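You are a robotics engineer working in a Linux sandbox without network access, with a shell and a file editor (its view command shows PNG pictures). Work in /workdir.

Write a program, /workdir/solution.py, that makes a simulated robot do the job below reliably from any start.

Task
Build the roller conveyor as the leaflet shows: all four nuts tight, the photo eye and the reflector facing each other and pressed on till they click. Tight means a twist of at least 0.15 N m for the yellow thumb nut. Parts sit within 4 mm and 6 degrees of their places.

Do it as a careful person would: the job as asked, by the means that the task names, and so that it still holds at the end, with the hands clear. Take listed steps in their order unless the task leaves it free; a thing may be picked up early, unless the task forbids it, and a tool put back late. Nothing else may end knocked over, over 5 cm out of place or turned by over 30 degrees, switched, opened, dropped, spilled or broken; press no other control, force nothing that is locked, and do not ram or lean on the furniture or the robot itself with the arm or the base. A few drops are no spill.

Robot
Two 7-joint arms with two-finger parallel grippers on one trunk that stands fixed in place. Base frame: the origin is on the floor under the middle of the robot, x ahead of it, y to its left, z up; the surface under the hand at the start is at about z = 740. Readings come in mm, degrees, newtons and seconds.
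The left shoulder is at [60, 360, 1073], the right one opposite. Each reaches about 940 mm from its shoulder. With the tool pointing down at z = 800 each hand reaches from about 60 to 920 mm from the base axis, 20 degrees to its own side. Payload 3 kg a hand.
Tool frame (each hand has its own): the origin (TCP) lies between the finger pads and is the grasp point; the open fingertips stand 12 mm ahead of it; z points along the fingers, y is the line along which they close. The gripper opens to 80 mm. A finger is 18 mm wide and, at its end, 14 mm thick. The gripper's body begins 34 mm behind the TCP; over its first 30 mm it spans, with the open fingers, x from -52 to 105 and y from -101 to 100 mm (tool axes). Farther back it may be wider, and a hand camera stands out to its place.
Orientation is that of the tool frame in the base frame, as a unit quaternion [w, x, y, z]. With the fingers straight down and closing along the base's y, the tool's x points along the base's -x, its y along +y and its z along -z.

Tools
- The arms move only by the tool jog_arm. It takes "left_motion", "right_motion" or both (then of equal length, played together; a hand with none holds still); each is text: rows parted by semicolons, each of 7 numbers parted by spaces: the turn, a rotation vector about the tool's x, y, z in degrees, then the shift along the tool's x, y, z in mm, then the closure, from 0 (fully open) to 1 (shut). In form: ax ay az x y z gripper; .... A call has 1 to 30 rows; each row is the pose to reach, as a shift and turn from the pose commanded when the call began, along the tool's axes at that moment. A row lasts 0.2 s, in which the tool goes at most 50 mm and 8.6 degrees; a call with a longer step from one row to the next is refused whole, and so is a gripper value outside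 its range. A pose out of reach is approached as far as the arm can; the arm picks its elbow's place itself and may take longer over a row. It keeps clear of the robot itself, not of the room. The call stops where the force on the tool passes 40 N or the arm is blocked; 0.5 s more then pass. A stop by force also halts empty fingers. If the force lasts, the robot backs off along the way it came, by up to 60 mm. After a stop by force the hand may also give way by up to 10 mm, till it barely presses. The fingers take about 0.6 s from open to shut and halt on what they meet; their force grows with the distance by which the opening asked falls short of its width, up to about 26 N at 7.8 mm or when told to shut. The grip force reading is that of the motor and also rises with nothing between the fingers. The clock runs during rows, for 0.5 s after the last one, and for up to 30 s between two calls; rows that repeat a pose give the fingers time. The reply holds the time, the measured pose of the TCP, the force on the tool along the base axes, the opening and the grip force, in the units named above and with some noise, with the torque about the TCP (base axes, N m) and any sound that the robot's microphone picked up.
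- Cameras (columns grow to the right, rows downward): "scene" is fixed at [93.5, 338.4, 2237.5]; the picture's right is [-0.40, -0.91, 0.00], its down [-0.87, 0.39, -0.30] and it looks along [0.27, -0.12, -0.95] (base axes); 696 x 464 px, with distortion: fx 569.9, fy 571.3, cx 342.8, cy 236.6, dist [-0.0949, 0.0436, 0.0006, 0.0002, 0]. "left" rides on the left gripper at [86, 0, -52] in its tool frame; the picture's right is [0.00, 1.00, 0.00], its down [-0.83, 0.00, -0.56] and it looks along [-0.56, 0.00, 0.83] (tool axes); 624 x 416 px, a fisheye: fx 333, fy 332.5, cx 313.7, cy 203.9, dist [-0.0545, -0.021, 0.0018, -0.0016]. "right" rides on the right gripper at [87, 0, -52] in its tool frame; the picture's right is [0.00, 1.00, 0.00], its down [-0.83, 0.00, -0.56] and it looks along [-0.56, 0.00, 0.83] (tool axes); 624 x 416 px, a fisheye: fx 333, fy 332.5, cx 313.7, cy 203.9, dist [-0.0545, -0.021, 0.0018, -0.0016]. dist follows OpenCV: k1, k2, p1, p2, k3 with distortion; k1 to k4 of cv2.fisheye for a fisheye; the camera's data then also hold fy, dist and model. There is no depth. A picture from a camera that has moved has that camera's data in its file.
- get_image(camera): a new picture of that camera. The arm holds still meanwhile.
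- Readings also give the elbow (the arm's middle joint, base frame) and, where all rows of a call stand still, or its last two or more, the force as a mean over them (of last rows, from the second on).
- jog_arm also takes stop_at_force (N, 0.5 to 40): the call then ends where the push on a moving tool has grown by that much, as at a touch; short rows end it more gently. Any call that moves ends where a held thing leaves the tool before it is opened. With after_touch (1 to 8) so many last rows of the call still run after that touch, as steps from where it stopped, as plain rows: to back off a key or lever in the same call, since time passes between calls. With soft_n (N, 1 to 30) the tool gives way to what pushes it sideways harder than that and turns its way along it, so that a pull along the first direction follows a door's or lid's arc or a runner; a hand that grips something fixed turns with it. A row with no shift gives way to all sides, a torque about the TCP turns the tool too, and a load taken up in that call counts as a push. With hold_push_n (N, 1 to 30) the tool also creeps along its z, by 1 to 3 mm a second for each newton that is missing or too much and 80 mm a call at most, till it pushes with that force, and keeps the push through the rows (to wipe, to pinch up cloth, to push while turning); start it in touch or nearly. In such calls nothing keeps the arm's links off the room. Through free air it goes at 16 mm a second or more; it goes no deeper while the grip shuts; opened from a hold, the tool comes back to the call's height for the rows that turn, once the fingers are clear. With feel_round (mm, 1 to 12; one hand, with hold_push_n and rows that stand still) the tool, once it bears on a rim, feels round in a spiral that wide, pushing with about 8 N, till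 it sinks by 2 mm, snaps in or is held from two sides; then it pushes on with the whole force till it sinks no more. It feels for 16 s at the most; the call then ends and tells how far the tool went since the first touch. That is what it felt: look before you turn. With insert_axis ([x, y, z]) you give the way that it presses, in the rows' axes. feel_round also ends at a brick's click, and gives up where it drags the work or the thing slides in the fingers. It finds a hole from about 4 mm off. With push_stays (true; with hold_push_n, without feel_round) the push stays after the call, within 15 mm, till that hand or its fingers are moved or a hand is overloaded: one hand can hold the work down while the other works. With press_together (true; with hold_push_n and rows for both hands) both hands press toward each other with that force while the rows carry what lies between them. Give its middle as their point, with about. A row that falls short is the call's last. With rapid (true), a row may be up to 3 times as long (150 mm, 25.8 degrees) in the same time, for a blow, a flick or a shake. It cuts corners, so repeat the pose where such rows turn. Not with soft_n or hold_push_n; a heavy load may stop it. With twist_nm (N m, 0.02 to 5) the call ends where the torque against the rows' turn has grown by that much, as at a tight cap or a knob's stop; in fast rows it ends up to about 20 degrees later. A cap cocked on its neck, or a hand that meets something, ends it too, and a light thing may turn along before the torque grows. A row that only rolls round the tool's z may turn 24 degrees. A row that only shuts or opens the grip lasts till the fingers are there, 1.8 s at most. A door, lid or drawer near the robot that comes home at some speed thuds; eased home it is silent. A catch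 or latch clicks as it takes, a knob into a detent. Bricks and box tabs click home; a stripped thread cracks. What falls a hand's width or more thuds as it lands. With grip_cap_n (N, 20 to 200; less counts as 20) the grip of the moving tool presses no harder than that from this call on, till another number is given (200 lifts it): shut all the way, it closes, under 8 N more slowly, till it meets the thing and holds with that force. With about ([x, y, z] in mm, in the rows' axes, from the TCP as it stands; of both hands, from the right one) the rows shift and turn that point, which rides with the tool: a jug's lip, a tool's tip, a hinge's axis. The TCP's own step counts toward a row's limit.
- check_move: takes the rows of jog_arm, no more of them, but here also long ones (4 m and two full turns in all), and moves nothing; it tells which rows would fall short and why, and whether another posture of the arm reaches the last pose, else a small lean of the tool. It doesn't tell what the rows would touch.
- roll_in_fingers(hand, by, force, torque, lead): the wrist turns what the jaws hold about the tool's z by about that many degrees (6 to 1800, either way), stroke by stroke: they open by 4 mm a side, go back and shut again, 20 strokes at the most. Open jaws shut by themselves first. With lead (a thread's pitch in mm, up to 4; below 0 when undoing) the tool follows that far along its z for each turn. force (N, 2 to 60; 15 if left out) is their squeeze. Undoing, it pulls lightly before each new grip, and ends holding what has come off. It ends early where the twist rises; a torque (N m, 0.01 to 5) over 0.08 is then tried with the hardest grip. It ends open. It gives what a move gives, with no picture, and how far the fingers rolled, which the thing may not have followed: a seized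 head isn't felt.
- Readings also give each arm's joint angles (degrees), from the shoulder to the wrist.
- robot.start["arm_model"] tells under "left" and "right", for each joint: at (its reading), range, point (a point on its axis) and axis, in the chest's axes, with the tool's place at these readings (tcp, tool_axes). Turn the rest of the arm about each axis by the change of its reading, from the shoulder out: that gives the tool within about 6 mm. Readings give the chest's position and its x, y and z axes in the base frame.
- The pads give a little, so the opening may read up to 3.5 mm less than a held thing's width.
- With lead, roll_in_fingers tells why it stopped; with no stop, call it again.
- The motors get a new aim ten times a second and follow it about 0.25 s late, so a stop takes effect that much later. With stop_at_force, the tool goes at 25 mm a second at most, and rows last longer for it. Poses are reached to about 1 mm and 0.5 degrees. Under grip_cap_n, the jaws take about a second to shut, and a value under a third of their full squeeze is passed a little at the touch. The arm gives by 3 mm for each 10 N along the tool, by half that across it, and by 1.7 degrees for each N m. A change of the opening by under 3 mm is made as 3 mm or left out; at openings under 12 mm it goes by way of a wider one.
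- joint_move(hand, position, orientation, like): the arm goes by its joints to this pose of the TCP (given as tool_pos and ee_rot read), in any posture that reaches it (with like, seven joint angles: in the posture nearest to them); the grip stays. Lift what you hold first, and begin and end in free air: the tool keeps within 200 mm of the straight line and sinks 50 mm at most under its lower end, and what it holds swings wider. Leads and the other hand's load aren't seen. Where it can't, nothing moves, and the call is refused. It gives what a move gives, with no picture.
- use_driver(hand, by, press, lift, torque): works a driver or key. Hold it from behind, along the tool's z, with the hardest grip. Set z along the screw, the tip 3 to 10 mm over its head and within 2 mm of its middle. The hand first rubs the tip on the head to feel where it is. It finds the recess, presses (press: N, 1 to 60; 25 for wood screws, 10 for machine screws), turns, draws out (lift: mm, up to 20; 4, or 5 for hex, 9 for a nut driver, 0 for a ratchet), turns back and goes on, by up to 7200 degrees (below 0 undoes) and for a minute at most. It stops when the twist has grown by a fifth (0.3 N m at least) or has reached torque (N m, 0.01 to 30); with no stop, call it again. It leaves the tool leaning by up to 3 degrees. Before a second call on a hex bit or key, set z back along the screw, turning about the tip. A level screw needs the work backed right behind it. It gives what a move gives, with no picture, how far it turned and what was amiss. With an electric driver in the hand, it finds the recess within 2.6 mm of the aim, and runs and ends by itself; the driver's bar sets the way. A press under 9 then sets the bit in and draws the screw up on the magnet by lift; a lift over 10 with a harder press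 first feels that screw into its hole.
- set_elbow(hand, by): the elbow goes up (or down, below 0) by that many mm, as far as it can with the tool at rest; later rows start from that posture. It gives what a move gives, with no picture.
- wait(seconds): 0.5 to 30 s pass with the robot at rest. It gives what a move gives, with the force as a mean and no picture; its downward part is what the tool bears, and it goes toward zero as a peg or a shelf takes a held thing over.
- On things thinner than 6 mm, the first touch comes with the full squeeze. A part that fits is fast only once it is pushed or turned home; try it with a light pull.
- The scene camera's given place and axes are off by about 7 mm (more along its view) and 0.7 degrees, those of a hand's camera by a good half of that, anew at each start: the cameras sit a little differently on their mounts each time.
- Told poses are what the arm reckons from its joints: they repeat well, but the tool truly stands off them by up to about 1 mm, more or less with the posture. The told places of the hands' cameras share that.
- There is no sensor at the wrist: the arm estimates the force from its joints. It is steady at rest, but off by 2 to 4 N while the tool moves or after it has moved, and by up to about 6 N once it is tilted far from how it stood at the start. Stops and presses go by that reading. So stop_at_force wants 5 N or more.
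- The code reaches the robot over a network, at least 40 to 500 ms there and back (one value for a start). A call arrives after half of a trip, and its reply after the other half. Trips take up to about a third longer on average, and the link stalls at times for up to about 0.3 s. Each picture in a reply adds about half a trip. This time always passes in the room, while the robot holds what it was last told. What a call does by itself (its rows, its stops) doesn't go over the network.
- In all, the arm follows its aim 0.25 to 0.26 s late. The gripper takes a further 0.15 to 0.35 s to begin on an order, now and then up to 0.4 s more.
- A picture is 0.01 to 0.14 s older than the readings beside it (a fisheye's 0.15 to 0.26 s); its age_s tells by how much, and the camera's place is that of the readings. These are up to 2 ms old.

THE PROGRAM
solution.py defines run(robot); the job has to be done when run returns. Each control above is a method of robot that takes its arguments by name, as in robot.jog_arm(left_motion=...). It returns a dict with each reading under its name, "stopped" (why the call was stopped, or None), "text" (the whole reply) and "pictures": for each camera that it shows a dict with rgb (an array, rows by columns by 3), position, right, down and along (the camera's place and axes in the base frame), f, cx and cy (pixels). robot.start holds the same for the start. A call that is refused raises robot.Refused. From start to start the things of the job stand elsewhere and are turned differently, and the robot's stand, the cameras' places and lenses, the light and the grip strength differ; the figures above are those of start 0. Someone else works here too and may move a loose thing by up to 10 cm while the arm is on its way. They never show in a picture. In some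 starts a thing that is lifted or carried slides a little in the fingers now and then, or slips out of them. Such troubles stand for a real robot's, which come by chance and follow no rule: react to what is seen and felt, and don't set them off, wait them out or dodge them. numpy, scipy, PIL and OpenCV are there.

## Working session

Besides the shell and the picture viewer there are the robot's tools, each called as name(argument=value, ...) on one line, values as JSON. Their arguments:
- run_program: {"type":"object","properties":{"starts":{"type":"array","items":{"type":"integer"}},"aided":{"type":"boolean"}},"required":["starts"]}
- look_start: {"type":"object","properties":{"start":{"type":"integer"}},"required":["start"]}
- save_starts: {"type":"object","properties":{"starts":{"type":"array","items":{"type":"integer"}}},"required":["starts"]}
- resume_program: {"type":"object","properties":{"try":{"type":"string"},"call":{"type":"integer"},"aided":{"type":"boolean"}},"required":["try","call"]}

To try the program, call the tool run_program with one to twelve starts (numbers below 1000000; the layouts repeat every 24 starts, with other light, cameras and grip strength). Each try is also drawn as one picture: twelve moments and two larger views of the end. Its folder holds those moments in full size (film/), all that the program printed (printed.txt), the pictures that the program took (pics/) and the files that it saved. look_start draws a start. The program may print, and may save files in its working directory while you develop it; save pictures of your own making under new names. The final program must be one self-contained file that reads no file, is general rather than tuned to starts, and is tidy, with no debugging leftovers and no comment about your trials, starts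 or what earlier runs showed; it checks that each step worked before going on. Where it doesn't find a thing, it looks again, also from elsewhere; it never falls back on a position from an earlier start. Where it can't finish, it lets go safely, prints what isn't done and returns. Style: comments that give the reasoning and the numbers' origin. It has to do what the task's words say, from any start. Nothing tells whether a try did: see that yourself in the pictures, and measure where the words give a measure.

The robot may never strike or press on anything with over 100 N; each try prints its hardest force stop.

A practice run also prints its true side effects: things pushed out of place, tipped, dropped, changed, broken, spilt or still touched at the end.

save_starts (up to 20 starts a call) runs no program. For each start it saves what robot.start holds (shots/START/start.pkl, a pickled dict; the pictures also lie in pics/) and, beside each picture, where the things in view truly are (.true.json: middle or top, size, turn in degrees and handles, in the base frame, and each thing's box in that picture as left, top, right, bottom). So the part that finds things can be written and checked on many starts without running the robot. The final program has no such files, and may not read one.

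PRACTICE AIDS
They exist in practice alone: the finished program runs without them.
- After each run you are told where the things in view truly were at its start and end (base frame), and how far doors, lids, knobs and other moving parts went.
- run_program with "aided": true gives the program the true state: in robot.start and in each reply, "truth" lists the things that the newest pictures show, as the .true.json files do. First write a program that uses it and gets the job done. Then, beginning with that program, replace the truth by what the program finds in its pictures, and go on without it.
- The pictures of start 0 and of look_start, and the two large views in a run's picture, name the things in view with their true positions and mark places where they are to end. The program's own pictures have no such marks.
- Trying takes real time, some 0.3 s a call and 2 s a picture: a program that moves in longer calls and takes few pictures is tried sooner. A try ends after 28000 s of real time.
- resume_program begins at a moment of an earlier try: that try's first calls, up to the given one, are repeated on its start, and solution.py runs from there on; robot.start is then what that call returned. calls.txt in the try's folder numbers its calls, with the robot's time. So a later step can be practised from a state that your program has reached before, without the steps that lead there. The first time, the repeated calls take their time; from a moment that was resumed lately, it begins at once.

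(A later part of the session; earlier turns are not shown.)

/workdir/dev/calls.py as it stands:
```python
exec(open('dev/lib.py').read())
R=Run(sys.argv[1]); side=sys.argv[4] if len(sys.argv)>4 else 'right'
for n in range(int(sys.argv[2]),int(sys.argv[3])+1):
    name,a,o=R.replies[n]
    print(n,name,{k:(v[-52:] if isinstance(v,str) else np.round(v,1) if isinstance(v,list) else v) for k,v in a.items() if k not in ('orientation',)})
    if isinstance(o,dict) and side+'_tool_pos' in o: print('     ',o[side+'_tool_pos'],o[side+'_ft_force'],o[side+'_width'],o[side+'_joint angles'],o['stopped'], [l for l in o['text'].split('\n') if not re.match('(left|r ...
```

```bash
cd /workdir; cat src/00_about.py src/10_geometry.py src/15_sizes.py src/20_camera.py src/25_solids.py
```

```text
"""Builds the roller conveyor as its leaflet shows.

How it goes about it:
1. It finds the frame by the hole grid of its plate. The grid also serves as a gauge for the two hand
   cameras, which sit a little differently on their mounts each time.
2. It reads from the leaflet which slots take the blue rollers and which post takes the reflector.
3. It goes over the bench and fits a model of each part to the pictures.
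4. It mounts the parts in the leaflet's order: blue rollers, grey rollers, guide rails, thumb nuts,
   end stop, reflector, photo eye. A part that is hemmed in or lies the wrong way is first pushed
   free, set aside or turned. Each part is looked at anew before it is gripped, sighted in the
   fingers over its seat, and checked there by sight, and by its twist or click.
5. After any surprise it puts down what it holds, looks again and plans anew.

Lengths are in mm, angles in degrees, forces in N. A pose is a 4 x 4 matrix, in the base frame
unless said otherwise.
"""
from collections import Counter, namedtuple
from contextlib import contextmanager, suppress
from functools import cache, cached_property
from itertools import islice, product

import numpy as np
import cv2
from scipy import ndimage
from scipy.optimize import least_squares
from scipy.spatial.transform import Rotation

X, Y, Z = np.eye(3)
CORNERS = np.array(list(product((-1, 1), repeat=3)))


def rot(axis, degrees):
    return Rotation.from_rotvec(np.asarray(axis, float) * np.radians(degrees)).as_matrix()


def turn_vector(R):
    return np.degrees(Rotation.from_matrix(R).as_rotvec())


def pose(p=(0, 0, 0), R=None):
    T = np.eye(4)
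    T[:3, 3] = p
    if R is not None:
        T[:3, :3] = R
    return T


def nudge(v):
    """The pose of a shift v[:3] (mm) with a rotation vector v[3:] (degrees)."""
    return pose(v[:3], rot(v[3:6], 1))


def inv(T):
    return pose(-T[:3, :3].T @ T[:3, 3], T[:3, :3].T)


def apply(T, points):
    return np.asarray(points, float) @ T[:3, :3].T + T[:3, 3]


def shifted(T, d):
    return pose(T[:3, 3] + d, T[:3, :3])


def raised(T, level):
    return shifted(T, max(level - T[2, 3], 0) * Z)


def apart(A, B):
    """How far two poses lie apart, in mm and in degrees."""
    return norm(A[:3, 3] - B[:3, 3]), norm(turn_vector(A[:3, :3] @ B[:3, :3].T))


def heading(v):
    return np.degrees(np.arctan2(v[1], v[0]))


def wrap(degrees, period=360):
    return (degrees + period / 2) % period - period / 2


def norm(v):
    return np.linalg.norm(v, axis=-1)


def hand_down(yaw=0.0, pitch=0.0):
    """Fingers down with the camera looking toward `yaw`; `pitch` swings the fingers that way too."""
    return rot(Z, yaw) @ rot(Y, -pitch) @ np.diag([-1.0, 1.0, -1.0])


def lean(T):
    """How many degrees the fingers of a hand pose (or of many) are off straight down."""
    return np.degrees(np.arccos(np.clip(-T[..., 2, 2], -1, 1)))


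def level_frame(T):
    """Upright axes at a thing, with x along whichever of its own axes lies flattest."""
    return pose(T[:3, 3], rot(Z, heading(T[:3, 0] if abs(T[2, 0]) < 0.8 else T[:3, 2])))


def unit(v):
    return v / np.maximum(norm(v), 1e-9)[..., None]
BENCH = 740.0           # height of the bench top, as the task gives it

# The frame, measured from close pictures. Its origin is the middle of the plate's hole grid,
# x runs across the conveyor (away from the robot), y along it (to the left), z up.
PITCH = 12.7                                    # the plate has 15 x 28 square holes at half an inch
HOLE_X, HOLE_Y = (np.arange(15) - 7) * PITCH, (np.arange(28) - 13.5) * PITCH
PLATE_LEVEL = 11.3                              # of the holes above the bench; things lie on the plate at 13
BAR_X, BAR_TOP, AXLE = 52.0, 58.7, 50.7         # the two side bars, 12 thick, and the rollers' height
SLOT_Y = 150.0 - 38.0 * np.arange(8)            # roller slots, from the left
STOP_Y, STOP_SEAT = -150.0, 36.6                # the end stop's slot, and its underside when seated
STUD_Y, STUD_TOP = (131.0, -97.0), 81.2
POST_X, POST_Y, POST_SEAT, POST_TOP = 85.0, -40.0, 64.7, 73.0
LEAFLET_LEAN = 28.3                             # degrees back from upright
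class View:
    """A picture with its lens; T carries the camera's axes (right, down, along) into the base frame."""

    def __init__(self, picture):
        self.rgb = np.ascontiguousarray(picture["rgb"][..., :3])
        u, _, vt = np.linalg.svd(np.array([picture[k] for k in ("right", "down", "along")], float).T)
        self.told = pose(picture["position"], u @ vt)
        self.T = self.told.copy()
        self.focal = np.array([picture["f"], picture.get("fy", picture["f"])], float)
        self.centre = np.array([picture["cx"], picture["cy"]], float)
        self.dist = np.array(picture["dist"], float)
        self.size = np.array(self.rgb.shape[1::-1])
        self.tool, self.opening = np.eye(4), 80.0       # the hand's pose and opening tell what it hides
        self.neutral = None

    @cached_property
    def tint(self):
        """How much each pixel looks like each colour; kept as bytes, since a search holds many pictures."""
        return [np.rint(255 * image).astype(np.uint8) for image in tints(self.rgb, self.neutral)]

    @cached_property
    def smooth(self):
        return cv2.GaussianBlur(self.rgb.astype(np.float32), (0, 0), 0.6)

    @property
    def eye(self):
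        return self.T[:3, 3]

    def project(self, points, T=None):
        T = self.T if T is None else T
        q = (np.asarray(points, float) - T[:3, 3]) @ T[:3, :3]
        r = np.maximum(np.hypot(q[..., 0], q[..., 1]), 1e-9)
        angle = np.arctan2(r, q[..., 2])
        inside = np.minimum(angle, 1.2)             # the lens polynomial folds back farther out
        scale = (angle + inside ** 3 * np.polyval(self.dist[::-1], inside ** 2)) / r
        return q[..., :2] * scale[..., None] * self.focal + self.centre

    def inside(self, uv, margin=3):
        """Within the picture and within the lens's bright circle, which ends at about 0.98 rad."""
        return ((uv >= margin) & (uv <= self.size - 1 - margin)).all(-1) & (norm((uv - self.centre) / self.focal) < 0.93)

    def sees(self, points, screens=None):
        """Whether each point is in the picture, and behind neither the hand nor one of the boxes `screens`."""
        seen = self.inside(self.project(points))
        screens = hand_screens(self.opening).moved(self.tool) + (screens or Boxes())
        seen[seen] = ~screens.hide(self.eye, points[seen])
        return seen

    @staticmethod
    def sample(image, uv):
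        flat = uv.astype(np.float32).reshape(-1, uv.shape[-2], 2)
        out = cv2.remap(image, flat[..., 0], flat[..., 1], cv2.INTER_LINEAR, borderMode=cv2.BORDER_CONSTANT)
        return out.reshape(uv.shape[:-1] + image.shape[2:])

    def shows(self, colour, uv):
        """How much the picture looks like the colour at each of these places, from 0 to 1."""
        return self.sample(self.tint[colour], uv) / np.float32(255)


def sheet(T, xs, ys):
    """The points (x, y, 0) of the frame T as a raster: rows go with x, columns with y."""
    return T[:3, 3] + np.asarray(xs)[:, None, None] * T[:3, 0] + np.asarray(ys)[None, :, None] * T[:3, 1]


ANY, BENCH_BLUE, BLUE, PLAIN, GREY, WHITE, BLACK, YELLOW, RED, ORANGE, WOOD = range(11)
COLOURLESS = (PLAIN, GREY, WHITE, BLACK)


def shades(rgb):
    """Log red over green, log blue over green and log green: the first two don't change with the light."""
    r, g, b = np.log(cv2.GaussianBlur(rgb.astype(np.float32), (0, 0), 0.7) + 1).transpose(2, 0, 1)
    return np.stack([r - g, b - g, g], -1)


def camera_shade(views, plate):
    """How one camera renders things: its colour cast by the plate's bare metal, its brightness by the bench."""
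    metal = sheet(plate, HOLE_X[1:] - PITCH / 2, HOLE_Y[1:] - PITCH / 2)
    ground = sheet(shifted(plate, -PLATE_LEVEL * Z), np.arange(-240, 90, 6.0), np.r_[-480:-200:6.0, 200:480:6.0])
    metal, ground = (np.median(np.vstack([v.sample(shades(v.rgb), v.project(points))[v.sees(points)] for v in views]), 0)
                     for points in (metal, ground))
    return np.array([metal[0] + 0.05, metal[1], ground[2]], np.float32)     # the metal is a little less red than white


def tints(rgb, neutral):
    """For each pixel, how much it looks like each of the colours above, from 0 to 1.

    The bounds lie midway between the colours that the parts show. The bench, 0.19 less red and
    0.18 bluer than white, is the measure of lightness in each picture."""
    shade = shades(rgb) - neutral
    on_bench = (np.abs(shade[..., :2] - (-0.19, 0.18)) < 0.07).all(-1) & (shade[..., 2] > -1.2)
    light = shade[..., 2] - (np.median(shade[on_bench, 2]) if on_bench.sum() > 3000 else 0)
    redness = shade[..., 0]
    warmth = redness - shade[..., 1]
    hue = redness / np.maximum(warmth, 0.2)

    def above(value, bound, blur):
        return np.clip(0.5 + (value - bound) / blur, 0, 1)

    plain = above(warmth, -0.18, 0.16) * above(-warmth, -0.3, 0.2)
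    warm = above(warmth, 0.45, 0.3)
    amber = above(hue, 0.25, 0.1) * above(-hue, -0.68, 0.15)
    return [0 * light, above(-warmth, 0.18, 0.16) * above(warmth, -0.68, 0.25), above(-warmth, 0.68, 0.25), plain,
            plain * above(light, -0.55, 0.3) * above(-light, -0.68, 0.2), plain * above(light, 0.35, 0.3),
            plain * above(-light, 0.1, 0.4), warm * above(-hue, -0.25, 0.1), warm * above(hue, 0.68, 0.15),
            amber * above(redness, 0.41, 0.12), amber * above(warmth, 0.3, 0.2) * above(-redness, -0.52, 0.12)]
class Boxes:
    """A set of boxes, each a pose and three half sizes: what a hand may hit and what hides things."""

    def __init__(self, items=()):
        self.items = list(items)

    def __add__(self, other):
        return Boxes(self.items + other.items)

    @cached_property
    def arrays(self):
        return np.array([B for B, _ in self.items]).reshape(-1, 4, 4), np.array([h for _, h in self.items]).reshape(-1, 3)

    def moved(self, T):
        return Boxes((T @ B, half) for B, half in self.items)

    def near(self, point, reach):
        B, half = self.arrays
        outside = np.abs(np.einsum("kj,kji->ki", point - B[:, :3, 3], B[:, :3, :3])) - half
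        return Boxes(item for item, d in zip(self.items, norm(np.maximum(outside, 0))) if d < reach)

    def gap(self, points):
        """The distance from each point to the nearest box, below zero inside one."""
        nearest = np.full(points.shape[:-1], 1e3, np.float32)
        for B, half in self.items:
            d = np.abs((points - B[:3, 3]) @ B[:3, :3]) - half
            nearest = np.minimum(nearest, norm(np.maximum(d, 0)) + np.minimum(d.max(-1), 0))
        return nearest

    def clearance(self, poses, obstacles, enough=20.0):
        """How far these boxes keep from the obstacles at each of the poses, by separating axes."""
        least = np.full(len(poses), enough)
        if not len(poses):
            return least
        A, mine = self.arrays
        A = poses[:, None] @ A
        middle = A[..., :3, 3].mean((0, 1))
        for B, half in obstacles.near(middle, (norm(A[..., :3, 3] - middle) + norm(mine)).max() + enough).items:
            t = (A[..., :3, 3] - B[:3, 3]) @ B[:3, :3]
            n, m = np.nonzero(norm(np.maximum(np.abs(t) - half, 0)) - norm(mine) < least[:, None])
            R = A[n, m, :3, :3].transpose(0, 2, 1) @ B[:3, :3]
            axes = np.concatenate([np.broadcast_to(np.eye(3), R.shape), R] + [np.cross(e, R) for e in (X, Y, Z)], 1)
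            apart = (np.abs(axes @ t[n, m, :, None]) - np.abs(axes @ R.transpose(0, 2, 1)) @ mine[m, :, None])[..., 0]
            apart = (apart - np.abs(axes) @ half - 1e-3) / (norm(axes) + 1e-6)
            np.minimum.at(least, n, apart.max(1))
        return least

    def hide(self, eye, points, grow=0.0):
        """Whether the line of sight to each point passes through a box."""
        rays = (points - eye).reshape(-1, 3)
        directions, hidden = unit(rays), np.zeros(len(rays), bool)
        for B, half in self.items:
            middle, radius = B[:3, 3] - eye, norm(half + grow)
            toward = np.flatnonzero(directions @ middle > np.sqrt(norm(middle) ** 2 - radius ** 2)
                                    if norm(middle) > radius else ~hidden)
            if len(toward):
                start, step = -middle @ B[:3, :3], rays[toward] @ B[:3, :3] + 1e-9
                a, b = (-half - grow - start) / step, (half + grow - start) / step
                enter, leave = np.minimum(a, b).max(-1), np.maximum(a, b).min(-1)
                hidden[toward] |= (enter < leave) & (leave > 0) & (enter < 1)
        return hidden.reshape(points.shape[:-1])


def box(xs, ys, zs):
    spans = np.array([xs, ys, zs], float)
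    return pose(spans.mean(1)), np.abs(spans[:, 1] - spans[:, 0]) / 2


def frame_boxes():
    items = [box((-95.5, 95.5), (-178, 178), (-PLATE_LEVEL, 0.5))]
    for s in (-1, 1):
        items.append(box((46 * s, 58 * s), (-166, 166), (28.7, BAR_TOP)))
        items.append(box((79 * s, 91 * s), (POST_Y - 8, POST_Y + 8), (0, POST_TOP)))
        items += [box((49 * s, 55 * s), (y - 3, y + 3), (BAR_TOP, STUD_TOP)) for y in STUD_Y]
        items += [box((47 * s, 57 * s), (y - 5, y + 5), (0, 28.7)) for y in (-152, 0, 152)]
    return Boxes(items)


def leaflet_boxes(T):
    """The sheet, and behind it the prop that it leans on."""
    prop = Boxes([box((20, 195), (-211, 211), (0, 35)), box((110, 195), (-211, 211), (0, 205))])
    return Boxes([box((0, 3), (-211, 211), (0, 297))]).moved(T) + prop.moved(T @ pose(R=rot(Y, -LEAFLET_LEAN)))


def hand_boxes(opening):
    """The hand in its tool frame, measured by touch. The pads are exact; the rest carries 2 mm of margin."""
    items = [box((-21, 21), (-103, 103), (-60, -32.5)), box((-26.5, 26.5), (-103, 103), (-107, -56)),
             box((-54, -20), (-19, 19), (-100, -42.5)), box((-48, 48), (-48, 48), (-215, -95)),
             box((20, 85), (-11, 11), (-100, -69)),                                             # the camera's bracket
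             (pose((93, 0, -66), rot(Y, -34)), np.array([14.5, 17, 14.5]))]                     # and its housing
    for s in (-1, 1):
        y = opening / 2
        items += [box((-9, 9), (s * y, s * (y + 14)), (-7, 12)),
                  box((-11, 11), (s * y, s * (y + 18)), (-13, -7)),
                  box((-11, 11), (s * y, s * (y + 27)), (-34, -13))]
    return Boxes(items)


def hand_screens(opening):
    """The fingers and the hand's body as its own camera sees them, a little enlarged."""
    items = [box((-25, 25), (-105, 105), (-110, -32))]
    for s in (-1, 1):
        y = opening / 2
        items += [box((-10.5, 10.5), (s * (y - 0.5), s * (y + 16)), (-9, 13.5)),
                  box((-12, 12), (s * (y + 4), s * (y + 23)), (-20, -7)),
                  box((-12, 12), (s * (y - 2), s * (y + 30)), (-34, -20))]
    return Boxes(items)
```

```bash
cd /workdir; python dev/calls.py runs/043_start76 755 775 2>&1 | cut -c1-260 | head -60; sed -n 1,200p src/35_arm.py
```

```text
Traceback (most recent call last):
  File "/workdir/dev/calls.py", line 2, in <module>
    R=Run(sys.argv[1]); side=sys.argv[4] if len(sys.argv)>4 else 'right'
  File "<string>", line 73, in __init__
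  File "<string>", line 70, in rundir
IndexError: list index out of range
class Setback(Exception):
    """A step did not go as planned; a fresh look and another try may mend it."""


class GivenUp(Exception):
    """A step cannot be done, so the later ones must not be begun."""


class Arm:
    """One arm with its hand and camera. Poses are in the base frame, less this arm's own bias."""

    def __init__(self, robot, side):
        start = robot.start
        self.robot, self.side = robot, side
        self.kin = Kinematics(start["arm_model"][side], pose(start["chest position"], np.array(start["chest axes"]).T))
        self.bias = np.zeros(3)
        self.closure = 0.0
        self.neutral = None             # how this hand's camera renders a plain grey
        self.load = self.grip = None    # the thing in the fingers, and its pose in the tool frame
        self.read(start)
        self.aim = self.T.copy()        # the commanded pose, from which the robot counts its rows
        self.told_mount = inv(self.T) @ View(start["pictures"][side]).told
        self.mount = self.told_mount.copy()

    def read(self, reply):
        w, x, y, z = reply[self.side + "_ee_rot"]
        self.T = pose(np.add(reply[self.side + "_tool_pos"], self.bias), Rotation.from_quat([x, y, z, w]).as_matrix())
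        self.q = np.array(reply[self.side + "_joint angles"], float)
        self.force = np.array(reply[self.side + "_ft_force"], float)
        self.width = float(reply[self.side + "_width"])
        self.heard = " ".join(line for line in reply["text"].split("\n") if line.startswith("heard"))
        self.reply = reply
        return reply["stopped"]

    def play(self, rows, **options):
        text = "; ".join(" ".join(f"{v:.3f}" for v in row) for row in rows)
        try:
            return self.read(self.robot.jog_arm(**{self.side + "_motion": text}, **options))
        except self.robot.Refused as refusal:
            raise Setback(f"a move of the {self.side} arm was refused: {refusal}") from refusal

    def stand(self, **options):
        self.play([np.r_[np.zeros(6), self.closure]] * 2, **options)

    def glide(self, T, speed=100.0, **options):
        """A straight move at `speed` mm/s, where a degree counts as 4 mm; returns why it stopped, if it did."""
        while True:
            step = inv(self.aim) @ T
            whole = np.r_[turn_vector(step[:3, :3]), step[:3, 3]]
            n = int(max(norm(whole[3:]), 4 * norm(whole[:3])) / (0.2 * speed)) + 1
            rows = [np.r_[whole * k / n, self.closure] for k in range(1, min(n, 30) + 1)]
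            stopped = self.play(rows, **options)
            self.aim = self.aim @ nudge(np.r_[rows[-1][3:6], rows[-1][:3]])
            if stopped:
                self.resync()
            if stopped or n <= 30:
                return stopped

    def resync(self):
        """After a call that ended where it chose, the robot counts its rows from about where it stands."""
        turned = norm(turn_vector(self.T[:3, :3] @ self.aim[:3, :3].T)) > 1
        self.aim = pose(self.T[:3, 3], (self.T if turned else self.aim)[:3, :3])

    def move(self, T, speed=100.0, **options):
        # After a stop by force the robot may count from a pose some mm off its own, which one more go mends.
        for _ in range(2):
            stopped = self.glide(T, speed, **options)
            if stopped:
                raise Setback(f"the {self.side} arm was stopped: {stopped}")
            if apart(self.T, T)[0] < 6:
                return
            self.resync()
        raise Setback(f"the {self.side} arm does not get to its pose")

    def settle(self, T, tolerance):
        """Goes to T so that the fingers or their load stand within the tolerance, as seen from above.

        Each move ends off by some tenths of a mm, mostly by chance: so it corrects by a part and goes anew."""
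        points = apply(self.grip, self.load.kind.corners) if self.load else 10 * CORNERS
        offset = np.zeros(6)
        for attempt in range(8):
            guard = {"stop_at_force": 12} if self.load and not attempt else {}      # a seat may be taken already
            self.move(pose(T[:3, 3] + offset[:3] + attempt % 2 * Z, rot(offset[3:], 1) @ T[:3, :3]), 50, **guard)
            if norm((apply(T, points) - apply(self.T, points))[:, :2]).max() < tolerance + 0.04 * attempt:
                break
            offset = 0.6 * (offset + np.r_[(T - self.T)[:3, 3], turn_vector(T[:3, :3] @ self.T[:3, :3].T)])

    def lower(self, level, force, speed=15.0):
        """Straight down to the height `level`, or till it bears with the force; returns why it stopped, if it did."""
        return self.glide(shifted(self.aim, (level - self.aim[2, 3]) * Z), speed, stop_at_force=force)

    def feel_in(self, force):
        """From a rim that the load bears on: feels round for the hole, and presses down into it."""
        self.stand(hold_push_n=force, feel_round=3, insert_axis=(-self.aim[2, :3]).tolist())
        self.resync()

    def turned(self, degrees):
        return self.aim @ pose(R=rot(Z, degrees))

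    def roll(self, degrees):
        """Runs a nut down its thread (M6, so a pitch of 1 mm), stroke by stroke. It ends with the fingers open."""
        stopped = self.read(self.robot.roll_in_fingers(hand=self.side, by=degrees, force=15, torque=0.25, lead=1.0))
        self.resync()
        self.closure = 1 - self.width / 80
        return stopped

    def wring(self):
        """Grips a nut hard and turns on till the pads slip. Returns the twist that the nut has taken, in N m.

        The twist peaks as the pads climb one of the nut's lobes, which shows in the opening; if they don't, the nut
        still turns. The reading scatters by 0.1 N m and fades within seconds. So it is taken after each of several
        short steps, and against that after a like step with open fingers."""
        opening, twists, widths = self.width, [], []
        self.move(self.turned(-30))
        for step in range(7):
            self.move(self.turned(7), 40)
            twists.append(self.reply[self.side + "_moment"][2])
            widths.append(self.width)
            if step == 0:
                self.fingers(0)
        self.fingers(opening)
        return np.mean(sorted(twists[1:])[-2:]) - twists[0] if np.ptp(widths[1:]) > 0.45 else 0.0

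    def is_held_fast(self):
        """A light pull: whether the load keeps the hand from rising."""
        level = self.T[2, 3]
        self.glide(shifted(self.aim, 5 * Z), 8, stop_at_force=10)
        fast = self.T[2, 3] < level + 0.6       # held, it rises by 0.2 mm at most; free, by 1.3 mm or more
        self.move(shifted(self.aim, (level - self.aim[2, 3]) * Z * fast), 20)
        return fast

    def swing(self, T, q):
        """Through free air by the joints, into the posture q."""
        x, y, z, w = Rotation.from_matrix(T[:3, :3]).as_quat()
        try:
            stopped = self.read(self.robot.joint_move(hand=self.side, position=(T[:3, 3] - self.bias).tolist(),
                                                      orientation=[w, x, y, z], like=np.asarray(q).tolist()))
        except self.robot.Refused:
            return self.move(T, 150)
        self.aim = T.copy()
        if stopped:
            self.resync()
            raise Setback(f"the {self.side} arm was stopped: {stopped}")

    def fingers(self, opening):
        self.closure = 1 - opening / 80
        self.stand()

    def look(self):
        self.read(self.robot.wait(seconds=0.5))     # a picture is up to 0.26 s old, and has to show the hand at rest
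        view = View(self.robot.get_image(camera=self.side)["pictures"][self.side])
        view.tool = shifted(view.told @ inv(self.told_mount), self.bias)
        view.T = view.tool @ self.mount
        view.opening, view.neutral = self.width, self.neutral
        return view

    def body(self):
        """The hand with what it holds, in the tool frame."""
        return hand_boxes(self.width) + (self.load.kind.shape.boxes.moved(self.grip) if self.load else Boxes())
```

```bash
cd /workdir; cat src/80_builder.py
```

```text
class Builder:
    """Takes the parts to their seats in the leaflet's order, and checks each before the next."""

    def __init__(self, robot):
        self.site = Site()
        self.arms = [Arm(robot, side) for side in ("left", "right")]
        self.planner = Planner(self.site, self.arms)
        self.pilot = Pilot(self.site, self.arms)
        self.lookout = Lookout(self.site, self.arms, self.planner, self.pilot)

    def close_in(self, move, hand, opening):
        """Brings the hand over its pose at a thing, with two looks on the way. Returns that pose, corrected."""
        arm, thing, planned, views = move.arm, move.thing, move.thing.T, []
        self.pilot.travel(arm, shifted(hand, 110 * Z))
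        arm.fingers(opening)
        for height, reach, wanted in ((110, 130, thing), (40, 45, None)):      # at 40 mm it lies in the hand's shade
            if views:
                arm.move(shifted(thing.T @ inv(planned) @ hand, height * Z))
            views.append(arm.look())
            self.lookout.refresh(views, hand[:3, 3], reach + thing.boxes().gap(hand[:3, 3]), wanted)
            shift, turn = apart(thing.T @ inv(planned) @ hand, hand)
            if thing not in self.site.loose or shift > 10 or turn > 10:
                raise Setback(f"the {thing.kind.name} does not lie as it did")
        return thing.T @ inv(planned) @ hand

    @staticmethod
    def descend(arm, hand, room):
        """The last stretch down beside a thing: as exact as the room asks, and ended by a light touch."""
        arm.settle(shifted(hand, 25 * Z), np.clip(room / 3, 0.4, 1.0))
        if arm.lower(hand[2, 3], 8, 20) and arm.T[2, 3] > hand[2, 3] + 1.5:
            arm.move(shifted(arm.aim, 30 * Z))
            raise Setback(f"the {arm.side} fingers met something on their way down")

    def widest(self, thing, hand, width, least, most):
        """The opening that leaves the fingers as much room to the part as to its neighbours, and that room."""
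        obstacles, openings = self.site.obstacles(thing), np.arange(width + least, min(width + most, 80) + 1, 1.0)
        rooms = [min(hand_boxes(o).clearance(hand[None], obstacles, 12.0)[0], (o - width) / 2) for o in openings]
        return openings[np.argmax(rooms)], max(rooms)

    def pick(self, move):
        arm, thing = move.arm, move.thing
        grip = inv(move.take) @ thing.T
        opening, _ = self.widest(thing, move.take, move.width, 4, 22)
        hand = self.close_in(move, move.take, opening)
        better, room = self.widest(thing, hand, move.width, 4, 22)
        if room < 0.7:
            raise Setback(f"there is no room for the fingers at the {thing.kind.name}")
        if abs(better - opening) >= 3:          # the gripper makes no smaller steps
            arm.fingers(better)
        self.descend(arm, hand, room)
        arm.fingers(0)
        if not -3 < arm.width - move.width < 2:
            width = arm.width
            arm.fingers(max(better, width + 4))
            raise Setback(f"the fingers closed to {width} mm and not on the {thing.kind.name}")
        arm.load, arm.grip = thing, shifted(grip, (inv(arm.T) @ thing.T - grip)[:3, 3] * (1, 0, 1))
        draw = way_out(thing.kind, thing.T, self.site.obstacles(thing))
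        if draw is None or draw.any() and arm.glide(shifted(arm.aim, draw + Z), 30, stop_at_force=15):
            self.release(arm)
            raise Setback(f"the {thing.kind.name} is caught under something")

    def carry(self, arm, hand):
        arm.move(shifted(arm.aim, 20 * Z), 50)      # slowly while it is among its neighbours
        self.pilot.travel(arm, hand)

    def release(self, arm):
        """Opens the fingers as far as there is room, and draws them off along their pads."""
        opening, _ = self.widest(arm.load, arm.T, arm.width + 1, 2.5, 12)
        arm.load = None
        arm.fingers(opening)
        across = arm.aim[:3, 1]
        arm.move(shifted(arm.aim, 15 * unit(Z - across[2] * across)), 40)
        arm.move(shifted(arm.aim, 45 * Z))

    def put_down(self, arm, target):
        """Sets the load on the bench by touch, and looks how it has come to lie."""
        thing = arm.load
        self.carry(arm, shifted(target @ inv(arm.grip), 45 * Z))
        seen = self.lookout.sight_load(arm, arm.look())
        hand = target @ inv(arm.grip)
        arm.move(shifted(hand, 40 * Z), 50)
        arm.lower(hand[2, 3] - 2, 6)
        if seen and arm.T[2, 3] > hand[2, 3] + 5 and thing.misses < 6:
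            arm.move(shifted(arm.aim, 30 * Z))
            raise Setback(f"something lies where the {thing.kind.name} was to go")
        thing.T = settled(thing.kind, target)
        self.release(arm)
        self.lookout.refresh([arm.look()], target[:3, 3], 10)

    def hand_over(self, giver, held, hand):
        """Holds the load out at one pose for the other hand to take at the other, and to set upright on the bench."""
        taker, = (arm for arm in self.arms if arm is not giver)
        width = giver.load.kind.widths[0]
        self.carry(giver, held)
        back = pose((0, 0, -170))       # from this far the hands have room to turn
        self.pilot.fly(taker, hand @ back)
        taker.fingers(width + 14)
        try:
            taker.move(hand @ pose((0, 0, -30)))
            taker.move(hand, stop_at_force=10)
            taker.fingers(0)
            if abs(taker.width - width) > 3:
                taker.fingers(width + 14)
                raise Setback(f"the other hand has not got the {giver.load.kind.name}")
            taker.load, taker.grip, giver.load = giver.load, inv(taker.T) @ giver.T @ giver.grip, None
            giver.fingers(giver.width + 12)
        finally:
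            empty = giver if taker.load else taker
            empty.move(empty.aim @ back)
        self.pilot.park(giver)
        self.put_down(taker, self.planner.resting_place(taker))

    def push(self, move):
        """Slides a thing along with the shut fingers."""
        arm, thing = move.arm, move.thing
        start = self.close_in(move, move.start, 0)
        stroke = start[:3, :3] @ move.start[:3, :3].T @ move.stroke
        path = np.array([shifted(start, share * stroke) for share in np.linspace(0, 1, 9)])
        room = hand_boxes(0).clearance(path, self.site.obstacles(thing), 3.0).min()
        if room < 0.3:
            raise Setback(f"there is no room to push the {thing.kind.name}")
        self.descend(arm, start, room)
        drags = hand_boxes(0).clearance(start[None], thing.boxes())[0] < 0.5        # the fingertips stand on it
        if drags:
            arm.move(shifted(arm.aim, -2.3 * Z), 10)        # which presses with about 7 N
        stopped = arm.glide(shifted(arm.aim, stroke), 20, stop_at_force=15 if drags else 10)
        way = unit(stroke)
        thing.T = shifted(thing.T, max((arm.T - start)[:3, 3] @ way - 3, 0) * way)
        backs = np.array([shifted(arm.aim, 2 * Z - back * way) for back in range(2, 30, 3)])
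        arm.move(backs[np.argmax(headroom(backs, self.site.obstacles(thing)) > 0.3)], 20)
        arm.move(shifted(arm.aim, 90 * Z))
        self.lookout.refresh([arm.look()], thing.T[:3, 3], 90)
        if stopped:
            raise Setback(f"the {thing.kind.name} does not slide freely")

    def mount(self, arm, target, seat):
        """Gets the held part into its seat and checks it there."""
        site, thing = self.site, arm.load
        hand = target @ inv(arm.grip)
        # A part that was left in or on its seat needs only to be pressed or screwed home.
        if apart(arm.T, shifted(hand, 3 * Z))[0] > 7 or not self.engage(arm, hand):
            self.offer(arm, target)
        thing.T = site.plate @ seat
        if thing.kind is NUT:
            self.tighten(arm)
        site.loose.remove(thing)
        site.mounted.append(thing)
        self.release(arm)
        self.lookout.check_seat(thing, [arm.look()])

    def offer(self, arm, target):
        """Carries the held part over its seat and lowers it in, with frame and part sighted in one picture."""
        kind, plate = arm.load.kind, self.site.plate
        place = inv(plate) @ target
        self.carry(arm, shifted(target @ inv(arm.grip), (kind.rise + 45) * Z))
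        # The picture leaves most doubt along the hand's x, which is near its line of sight.
        for aside in ((0, 0), (0, 0), (1, 0), (-1, 0), (0, 0.8), (0, -0.8), (2, 0), (-2, 0)):
            view = arm.look()
            plate = self.lookout.sight_frame(view, plate)
            if not self.lookout.sight_load(arm, view):
                raise Setback(f"the {kind.name} is not in the fingers as it should be")
            hand = plate @ place @ inv(arm.grip)
            hand = shifted(hand, level_frame(hand)[:3, :2] @ aside)
            arm.settle(shifted(hand, kind.rise * Z), 0.35)
            if self.engage(arm, hand):
                return
            arm.move(shifted(arm.aim, kind.rise * Z), 30)
            arm.move(shifted(hand, (kind.rise + 45) * Z))
        raise Setback(f"the {kind.name} does not go into its seat")

    @staticmethod
    def engage(arm, hand):
        """Goes down till the part bears. Tells whether it is deep enough, has clicked or has caught its thread."""
        kind = arm.load.kind
        arm.lower(hand[2, 3] - kind.push / 3, kind.push, 10)        # the arm gives 3 mm for 10 N
        if kind in SENSORS and 4 < arm.T[2, 3] - hand[2, 3] < 11:   # on the top of its post, 8 mm over the seat
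            arm.feel_in(kind.push + 5)
        if kind is NUT and arm.T[2, 3] < hand[2, 3] + 12:           # a nut meets its stud 6.5 mm over the rail
            arm.glide(arm.turned(90), 200, hold_push_n=4)
            arm.resync()
            return arm.is_held_fast()
        if kind not in SENSORS:
            return arm.T[2, 3] < hand[2, 3] + 2.5
        for force in (20, 26):
            if "snap" not in arm.heard and arm.T[2, 3] < hand[2, 3] + 5:
                arm.lower(arm.aim[2, 3] - force / 3, force, 8)
        return "snap" in arm.heard

    def tighten(self, arm):
        """Runs the nut down its six turns, 900 degrees to a call, and wrings it till it takes more than the task asks."""
        for call in range(8):
            stopped = arm.roll(1800 if call < 2 else 400)
            if arm.width < 5:
                break
            # The roll's own stop goes by a noisy reading and may leave less than the 0.15 N m.
            if (stopped or call >= 2) and arm.wring() > 0.2:
                return
        self.release(arm)
        raise Setback("the nut has come off its stud or does not get tight")

    def recover(self):
        """After a setback: puts down what a hand still holds, and finds anew the things that were concerned."""
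        site = self.site
        for arm in self.arms:
            if arm.load and arm.width < 5:
                arm.load.T, arm.load = arm.T, None
            if arm.load:
                with self.attempt(arm.load):
                    self.put_down(arm, self.planner.resting_place(arm))
        while site.doubts:
            thing, spot = site.doubts.pop()
            if thing in site.loose:
                site.strike_off(thing)
            self.lookout.review(spot)
        self.lookout.search()

    @contextmanager
    def attempt(self, thing):
        """Notes a setback against the thing and the place where it was."""
        spot = thing.T[:3, 3]
        try:
            yield
        except Setback:
            thing.misses += 1
            self.site.doubts = [(thing, spot)]
            raise

    def perform(self, move, seat=None):
        with self.attempt(move.thing):
            if isinstance(move, Push):
                return self.push(move)
            self.pick(move)
            if isinstance(move, Handover):
                self.hand_over(move.arm, *move.hands)
            elif seat is None:
                self.put_down(move.arm, move.target)
            else:
                self.mount(move.arm, move.target, seat)

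    def fill(self, kind, seat, seats):
        """Gets a part of this kind into the seat, one of the seats of a step, whatever has to be moved first."""
        site, planner, precautions, searches, pokes = self.site, self.planner, 4 * (seat is seats[0]), 3, 6
        for _ in range(24):
            try:
                self.recover()
                seated = site.occupant(seat)
                if seated:          # the setback came after the part was let go
                    return self.lookout.check_seat(seated, [])
                # What has fallen onto the frame comes first: it is in the way, and would soon be covered.
                strays = [thing for thing in site.loose if over_plate(thing.T, site.frame)]
                things = [t for t in strays if t.kind is kind] or [t for t in site.loose if t.kind is kind]
                if not things and not searches:
                    raise GivenUp(f"no {kind.name} is to be seen")
                if not things:
                    searches -= 1
                    self.lookout.take_stock(60)
                    self.lookout.search_frame()
                    continue
                if self.lookout.faces_backward(things[0]):
                    things[0].T = things[0].T @ pose(R=rot(Z, 180))
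                move, mounts = precautions and planner.precaution(kind, seats), False
                precautions = precautions - 1 if move else 0
                move = move or planner.make_room([t for t in strays if t.kind is not kind])
                if not move:
                    move, mounts = planner.next_move(things, seat)
                move = move or planner.make_room(things)
                if not move and pokes:
                    move, pokes = cheapest(planner.poke(thing) for thing in things), pokes - 1
                if not move:
                    raise GivenUp(f"no {kind.name} can be reached")
                self.perform(move, seat if mounts else None)
                if mounts:
                    return
            except Setback as setback:
                print("Trying again:", setback)
        raise GivenUp(f"the {kind.name} could not be mounted")

    def build(self):
        persist(self.lookout.take_bearings)
        persist(self.lookout.take_stock)
        if any(self.site.missing().values()):       # an overlooked thing could be knocked long before it is needed
            persist(lambda: self.lookout.take_stock(60))
        for task in self.site.empty_seats():
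            self.fill(*task)

    def stand_down(self):
        """Puts down what a hand still holds, if need be just where it is, and takes both hands away."""
        for arm in self.arms:
            with suppress(GivenUp):
                persist(lambda: arm.load and self.put_down(arm, self.planner.resting_place(arm)))
            if arm.load:
                with suppress(Setback):
                    arm.lower(BENCH, 6)
                    self.release(arm)
        with suppress(GivenUp):
            persist(lambda: self.pilot.park(*self.arms))


def persist(step):
    """Tries a step up to three times."""
    for _ in range(3):
        try:
            return step()
        except Setback as setback:
            reason = str(setback)
            print("Trying again:", reason)
    raise GivenUp(reason)


def run(robot):
    builder = Builder(robot)
    try:
        builder.build()
        print("The conveyor is built.")
    except GivenUp as reason:
        done = Counter(thing.kind for thing in builder.site.mounted)
        left = [f"{kind.count - done[kind]} x {kind.name}" for kind in PARTS if done[kind] < kind.count]
        print(f"Not finished: {reason}. Not mounted:", ", ".join(left) or "nothing")
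    finally:
        builder.stand_down()
```

```bash
cd /workdir; sed -n '/^\[75[0-9] /,/^\[780 /p' runs/043_start76/log.txt | cut -c1-240 | head -40; sed -n 755,775p runs/043_start76/calls.txt | cut -c1-240; python dev/calls.py 043_start76 755 775 2>&1 | cut -c1-240 | tail -30
```

```text
[754 1716s]   insert False [ 0.3  0.5 11.7] F [-0.6 -0.6 -1.9] 
[758 1723s]   load [-0.1  0.4  0.2] [ 0.  -0.1  0. ]
[767 1736s]   ! jog_arm stopped in row 5 (right hand): the force on the tool passed its limit at 40 N (the readings are from after the stop); the commanded pose is now the me
[770 1741s]   insert True [-0.8 -1.6  6.4] F [-3.2 -3.   4.3] 
[773 1898s]   ! roll_in_fingers the twist at the wrist rose to the torque asked for
[783 1915s]   twist 0.39
[783 1915s]   tight (463,-92,843)
[788 1921s]   seat thumb nut [0.4 0.8 0.2] [-0.   0.3  0. ] 0.95
[788 1921s] PICK right end stop (299,-333,764) -> (335,5,764) lean 45 cost 3.5 cpu 68
[801 1943s]   put down at (335,5,764)
[808 1952s]   load [-0.6  1.   1.3] [0.  0.7 0.2]
[815 1964s] PICK right end stop (337,5,764) -> (515,-145,812) lean 0 cost 0.2 cpu 69
[833 1990s]   load [-0.4  1.2  0.4] [0.1 0.  0.2]
[840 2002s]   insert True [ 0.  -0.1 -1.2] F [-3.5 -2.3  8.1] 
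[845 2008s]   seat end stop [ 0.4 -0.1 -1.4] [0.2 0.2 0. ] 0.95
[857 2028s]   facing reflector 1.16 ['0.65', '0.51']
[857 2028s] PICK right reflector (686,-208,752) -> (335,5,752) lean 0 cost 3.8 cpu 72
[869 2048s]   put down at (335,5,752)
[876 2059s]   load [0.1 0.4 0.2] [ 0. -0.  0.]
[892 2087s]   facing reflector 1.20 ['0.51', '0.69']
[892 2087s] PICK right reflector (336,6,752) -> (600,-35,837) lean 45 cost 3.8 cpu 74
[910 2116s]   frame not registered
[910 2116s]   load [0.3 0.2 0.1] [ 0.  -0.1  0. ]
[915 2127s]   ! jog_arm stopped in row 2 (right hand): it sank and bears again, or is held from two sides; the commanded pose is now the measured one heard: snap
[915 2127s]   felt [-0.9 -1.6 -8.6] [-0.1 -4.2  1.8] stopped in row 2 (right hand): it sank and bears again, or is held from two sides; the commanded pose is now the measured one
[915 2127s]   insert True [-0.4 -1.7 -0.8] F [-0.1 -4.2  1.8] stop
[920 2133s]   seat reflector [-0.7 -0.9 -0.1] [ 0. -0.  0.] 0.84
[929 2151s]   facing reflector 1.03 ['0.50', '0.53']
[937 2164s]   facing photo eye 0.69 ['0.22', '0.47']
[937 2164s] PICK right photo eye (357,-467,752) -> (430,-35,837) lean 45 cost 5.0 cpu 76
[955 2193s]   frame not registered
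[955 2193s]   load [0.  0.4 0.3] [0. 0. 0.]
[958 2202s]   ! jog_arm stopped in row 2 (right hand): it sank and bears again, or is held from two sides; the commanded pose is now the measured one heard: snap
[958 2202s]   felt [-0.4 -1.7 -8.8] [ 1.3 -4.3  1.4] stopped in row 2 (right hand): it sank and bears again, or is held from two sides; the commanded pose is now the measured one
[958 2202s]   insert True [-0.9 -1.6 -0.9] F [ 1.3 -4.3  1.4] stop
[963 2208s]   seat photo eye [-0.6 -0.2 -0.7] [-0.1 -0.1  0.2] 0.90
[972 2224s]   facing photo eye 1.34 ['0.69', '0.65']
The conveyor is built.
[973 2228s] end cpu 78
755 1716.9 s jog_arm
756 1721.5 s jog_arm
757 1722.8 s wait
758 1723.2 s get_image
759 1726.2 s jog_arm
760 1727.3 s jog_arm
761 1728.4 s jog_arm
762 1729.4 s jog_arm
763 1730.4 s jog_arm
764 1731.5 s jog_arm
765 1732.6 s jog_arm
766 1733.7 s jog_arm
767 1735.5 s jog_arm
768 1738.1 s jog_arm
769 1739.7 s jog_arm
770 1741.0 s jog_arm
771 1807.2 s roll_in_fingers
772 1871.7 s roll_in_fingers
773 1898.3 s roll_in_fingers
774 1900.4 s jog_arm
775 1902.0 s jog_arm
761 jog_arm {'right_motion': '-0.016 -0.204 0.183 0.322 -0.182 1.479 1.000'}
      [463.9, -90.3, 855.8] [0.5, -1.3, -0.5] 24.0 [39.1, 12.1, -5.1, 140.3, 1.6, 27.7, -57.5] None []
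762 jog_arm {'right_motion': '0.039 -0.074 0.110 0.137 -0.113 -1.433 1.000'}
      [464.7, -91.2, 857.5] [0.0, -1.5, -1.2] 24.0 [38.9, 11.8, -5.0, 140.4, 2.1, 27.7, -57.8] None []
763 jog_arm {'right_motion': '-0.074 0.150 -0.129 -0.456 0.418 1.759 1.000'}
      [464.4, -89.5, 855.5] [0.0, -1.6, -0.8] 24.0 [39.0, 12.2, -4.9, 140.3, 2.1, 27.4, -57.6] None []
764 jog_arm {'right_motion': '0.004 0.042 -0.077 0.748 0.067 -1.743 1.000'}
      [463.8, -91.4, 857.4] [-0.1, -1.5, -1.3] 24.0 [38.9, 11.8, -5.0, 140.6, 2.1, 27.6, -57.7] None []
765 jog_arm {'right_motion': '-0.046 0.074 0.002 -0.697 -0.319 1.692 1.000'}
      [464.0, -89.9, 855.2] [0.1, -1.8, -0.6] 24.0 [39.0, 12.1, -4.9, 140.4, 2.1, 27.4, -57.6] None []
766 jog_arm {'right_motion': '0.021 -0.004 0.001 0.492 -0.071 -1.902 1.000'}
      [463.9, -90.8, 857.7] [0.3, -1.1, -1.6] 24.0 [38.9, 11.7, -4.9, 140.5, 2.0, 27.6, -57.6] None []
767 jog_arm {'right_motion': '0 1.000; 0.000 0.000 0.000 -0.063 0.005 17.021 1.000', 'stop_at_force': 5}
      [463.1, -91.5, 850.6] [-0.8, 0.3, -3.7] 24.0 [38.8, 12.6, -4.8, 140.7, 2.2, 26.6, -57.7] stopped in row 5 (right hand): the force on the tool passed its limit at 40 N (the readings are from after the stop); the commanded pose is now t
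768 jog_arm {'right_motion': '0 1.000; 0.000 -0.000 90.000 0.000 0.000 0.000 1.000', 'hold_push_n': 4}
      [463.6, -92.0, 850.4] [-1.5, -3.4, 4.9] 24.0 [50.8, 13.3, -16.2, 140.5, 8.1, 26.9, 27.9] None ['stops so far: 1, the hardest at 40 N']
769 jog_arm {'right_motion': ' 1.000; 0.000 0.000 0.000 -0.002 -0.019 -5.000 1.000', 'stop_at_force': 10}
      [463.6, -92.0, 850.4] [1.1, 0.2, -8.5] 24.0 [50.7, 13.2, -16.1, 140.5, 8.0, 26.9, 27.9] None ['stops so far: 1, the hardest at 40 N']
770 jog_arm {'right_motion': '500 1.000; 0.000 0.000 0.000 0.002 0.019 5.000 1.000'}
      [463.6, -92.0, 850.4] [-3.2, -3.0, 4.3] 24.0 [50.7, 13.3, -16.1, 140.5, 8.0, 26.9, 27.8] None ['stops so far: 1, the hardest at 40 N']
771 roll_in_fingers {'hand': 'right', 'by': 1800, 'force': 15, 'torque': 0.25, 'lead': 1.0}
      [463.0, -92.2, 847.7] [-0.5, -1.1, -0.7] 38.2 [90.7, 23.3, -53.3, 138.4, 36.0, 32.7, 118.7] None ['stops so far: 1, the hardest at 40 N', 'fingers rolled: 1010.0', 'strokes: 7']
772 roll_in_fingers {'hand': 'right', 'by': 1800, 'force': 15, 'torque': 0.25, 'lead': 1.0}
      [463.1, -91.6, 845.5] [-0.8, -0.7, -2.5] 38.2 [89.3, 23.2, -51.9, 138.3, 36.0, 32.5, 118.3] None ['stops so far: 1, the hardest at 40 N', 'fingers rolled: 900.0', 'strokes: 6']
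773 roll_in_fingers {'hand': 'right', 'by': 400, 'force': 15, 'torque': 0.25, 'lead': 1.0}
      [463.2, -91.8, 844.7] [-0.3, -0.5, -0.5] 37.9 [79.1, 19.1, -42.4, 139.2, 26.9, 29.6, 91.8] the twist at the wrist rose to the torque asked for ['stops so far: 1, the hardest at 40 N', 'fingers rolled: 153.0', 'strokes: 3', 'stopped: t
774 jog_arm {'right_motion': ' 0.526; -0.000 0.000 -30.000 0.000 0.000 0.000 0.526'}
      [463.2, -91.9, 844.4] [0.1, -1.1, 0.0] 37.9 [73.1, 17.5, -36.7, 139.6, 21.7, 28.4, 65.8] None ['stops so far: 1, the hardest at 40 N']
775 jog_arm {'right_motion': '00 0.526; -0.000 0.000 7.000 0.000 0.000 0.000 0.526'}
      [463.1, -91.7, 844.4] [0.6, -0.9, 0.1] 37.9 [74.2, 17.7, -37.7, 139.5, 22.7, 28.6, 71.9] None ['stops so far: 1, the hardest at 40 N']
```

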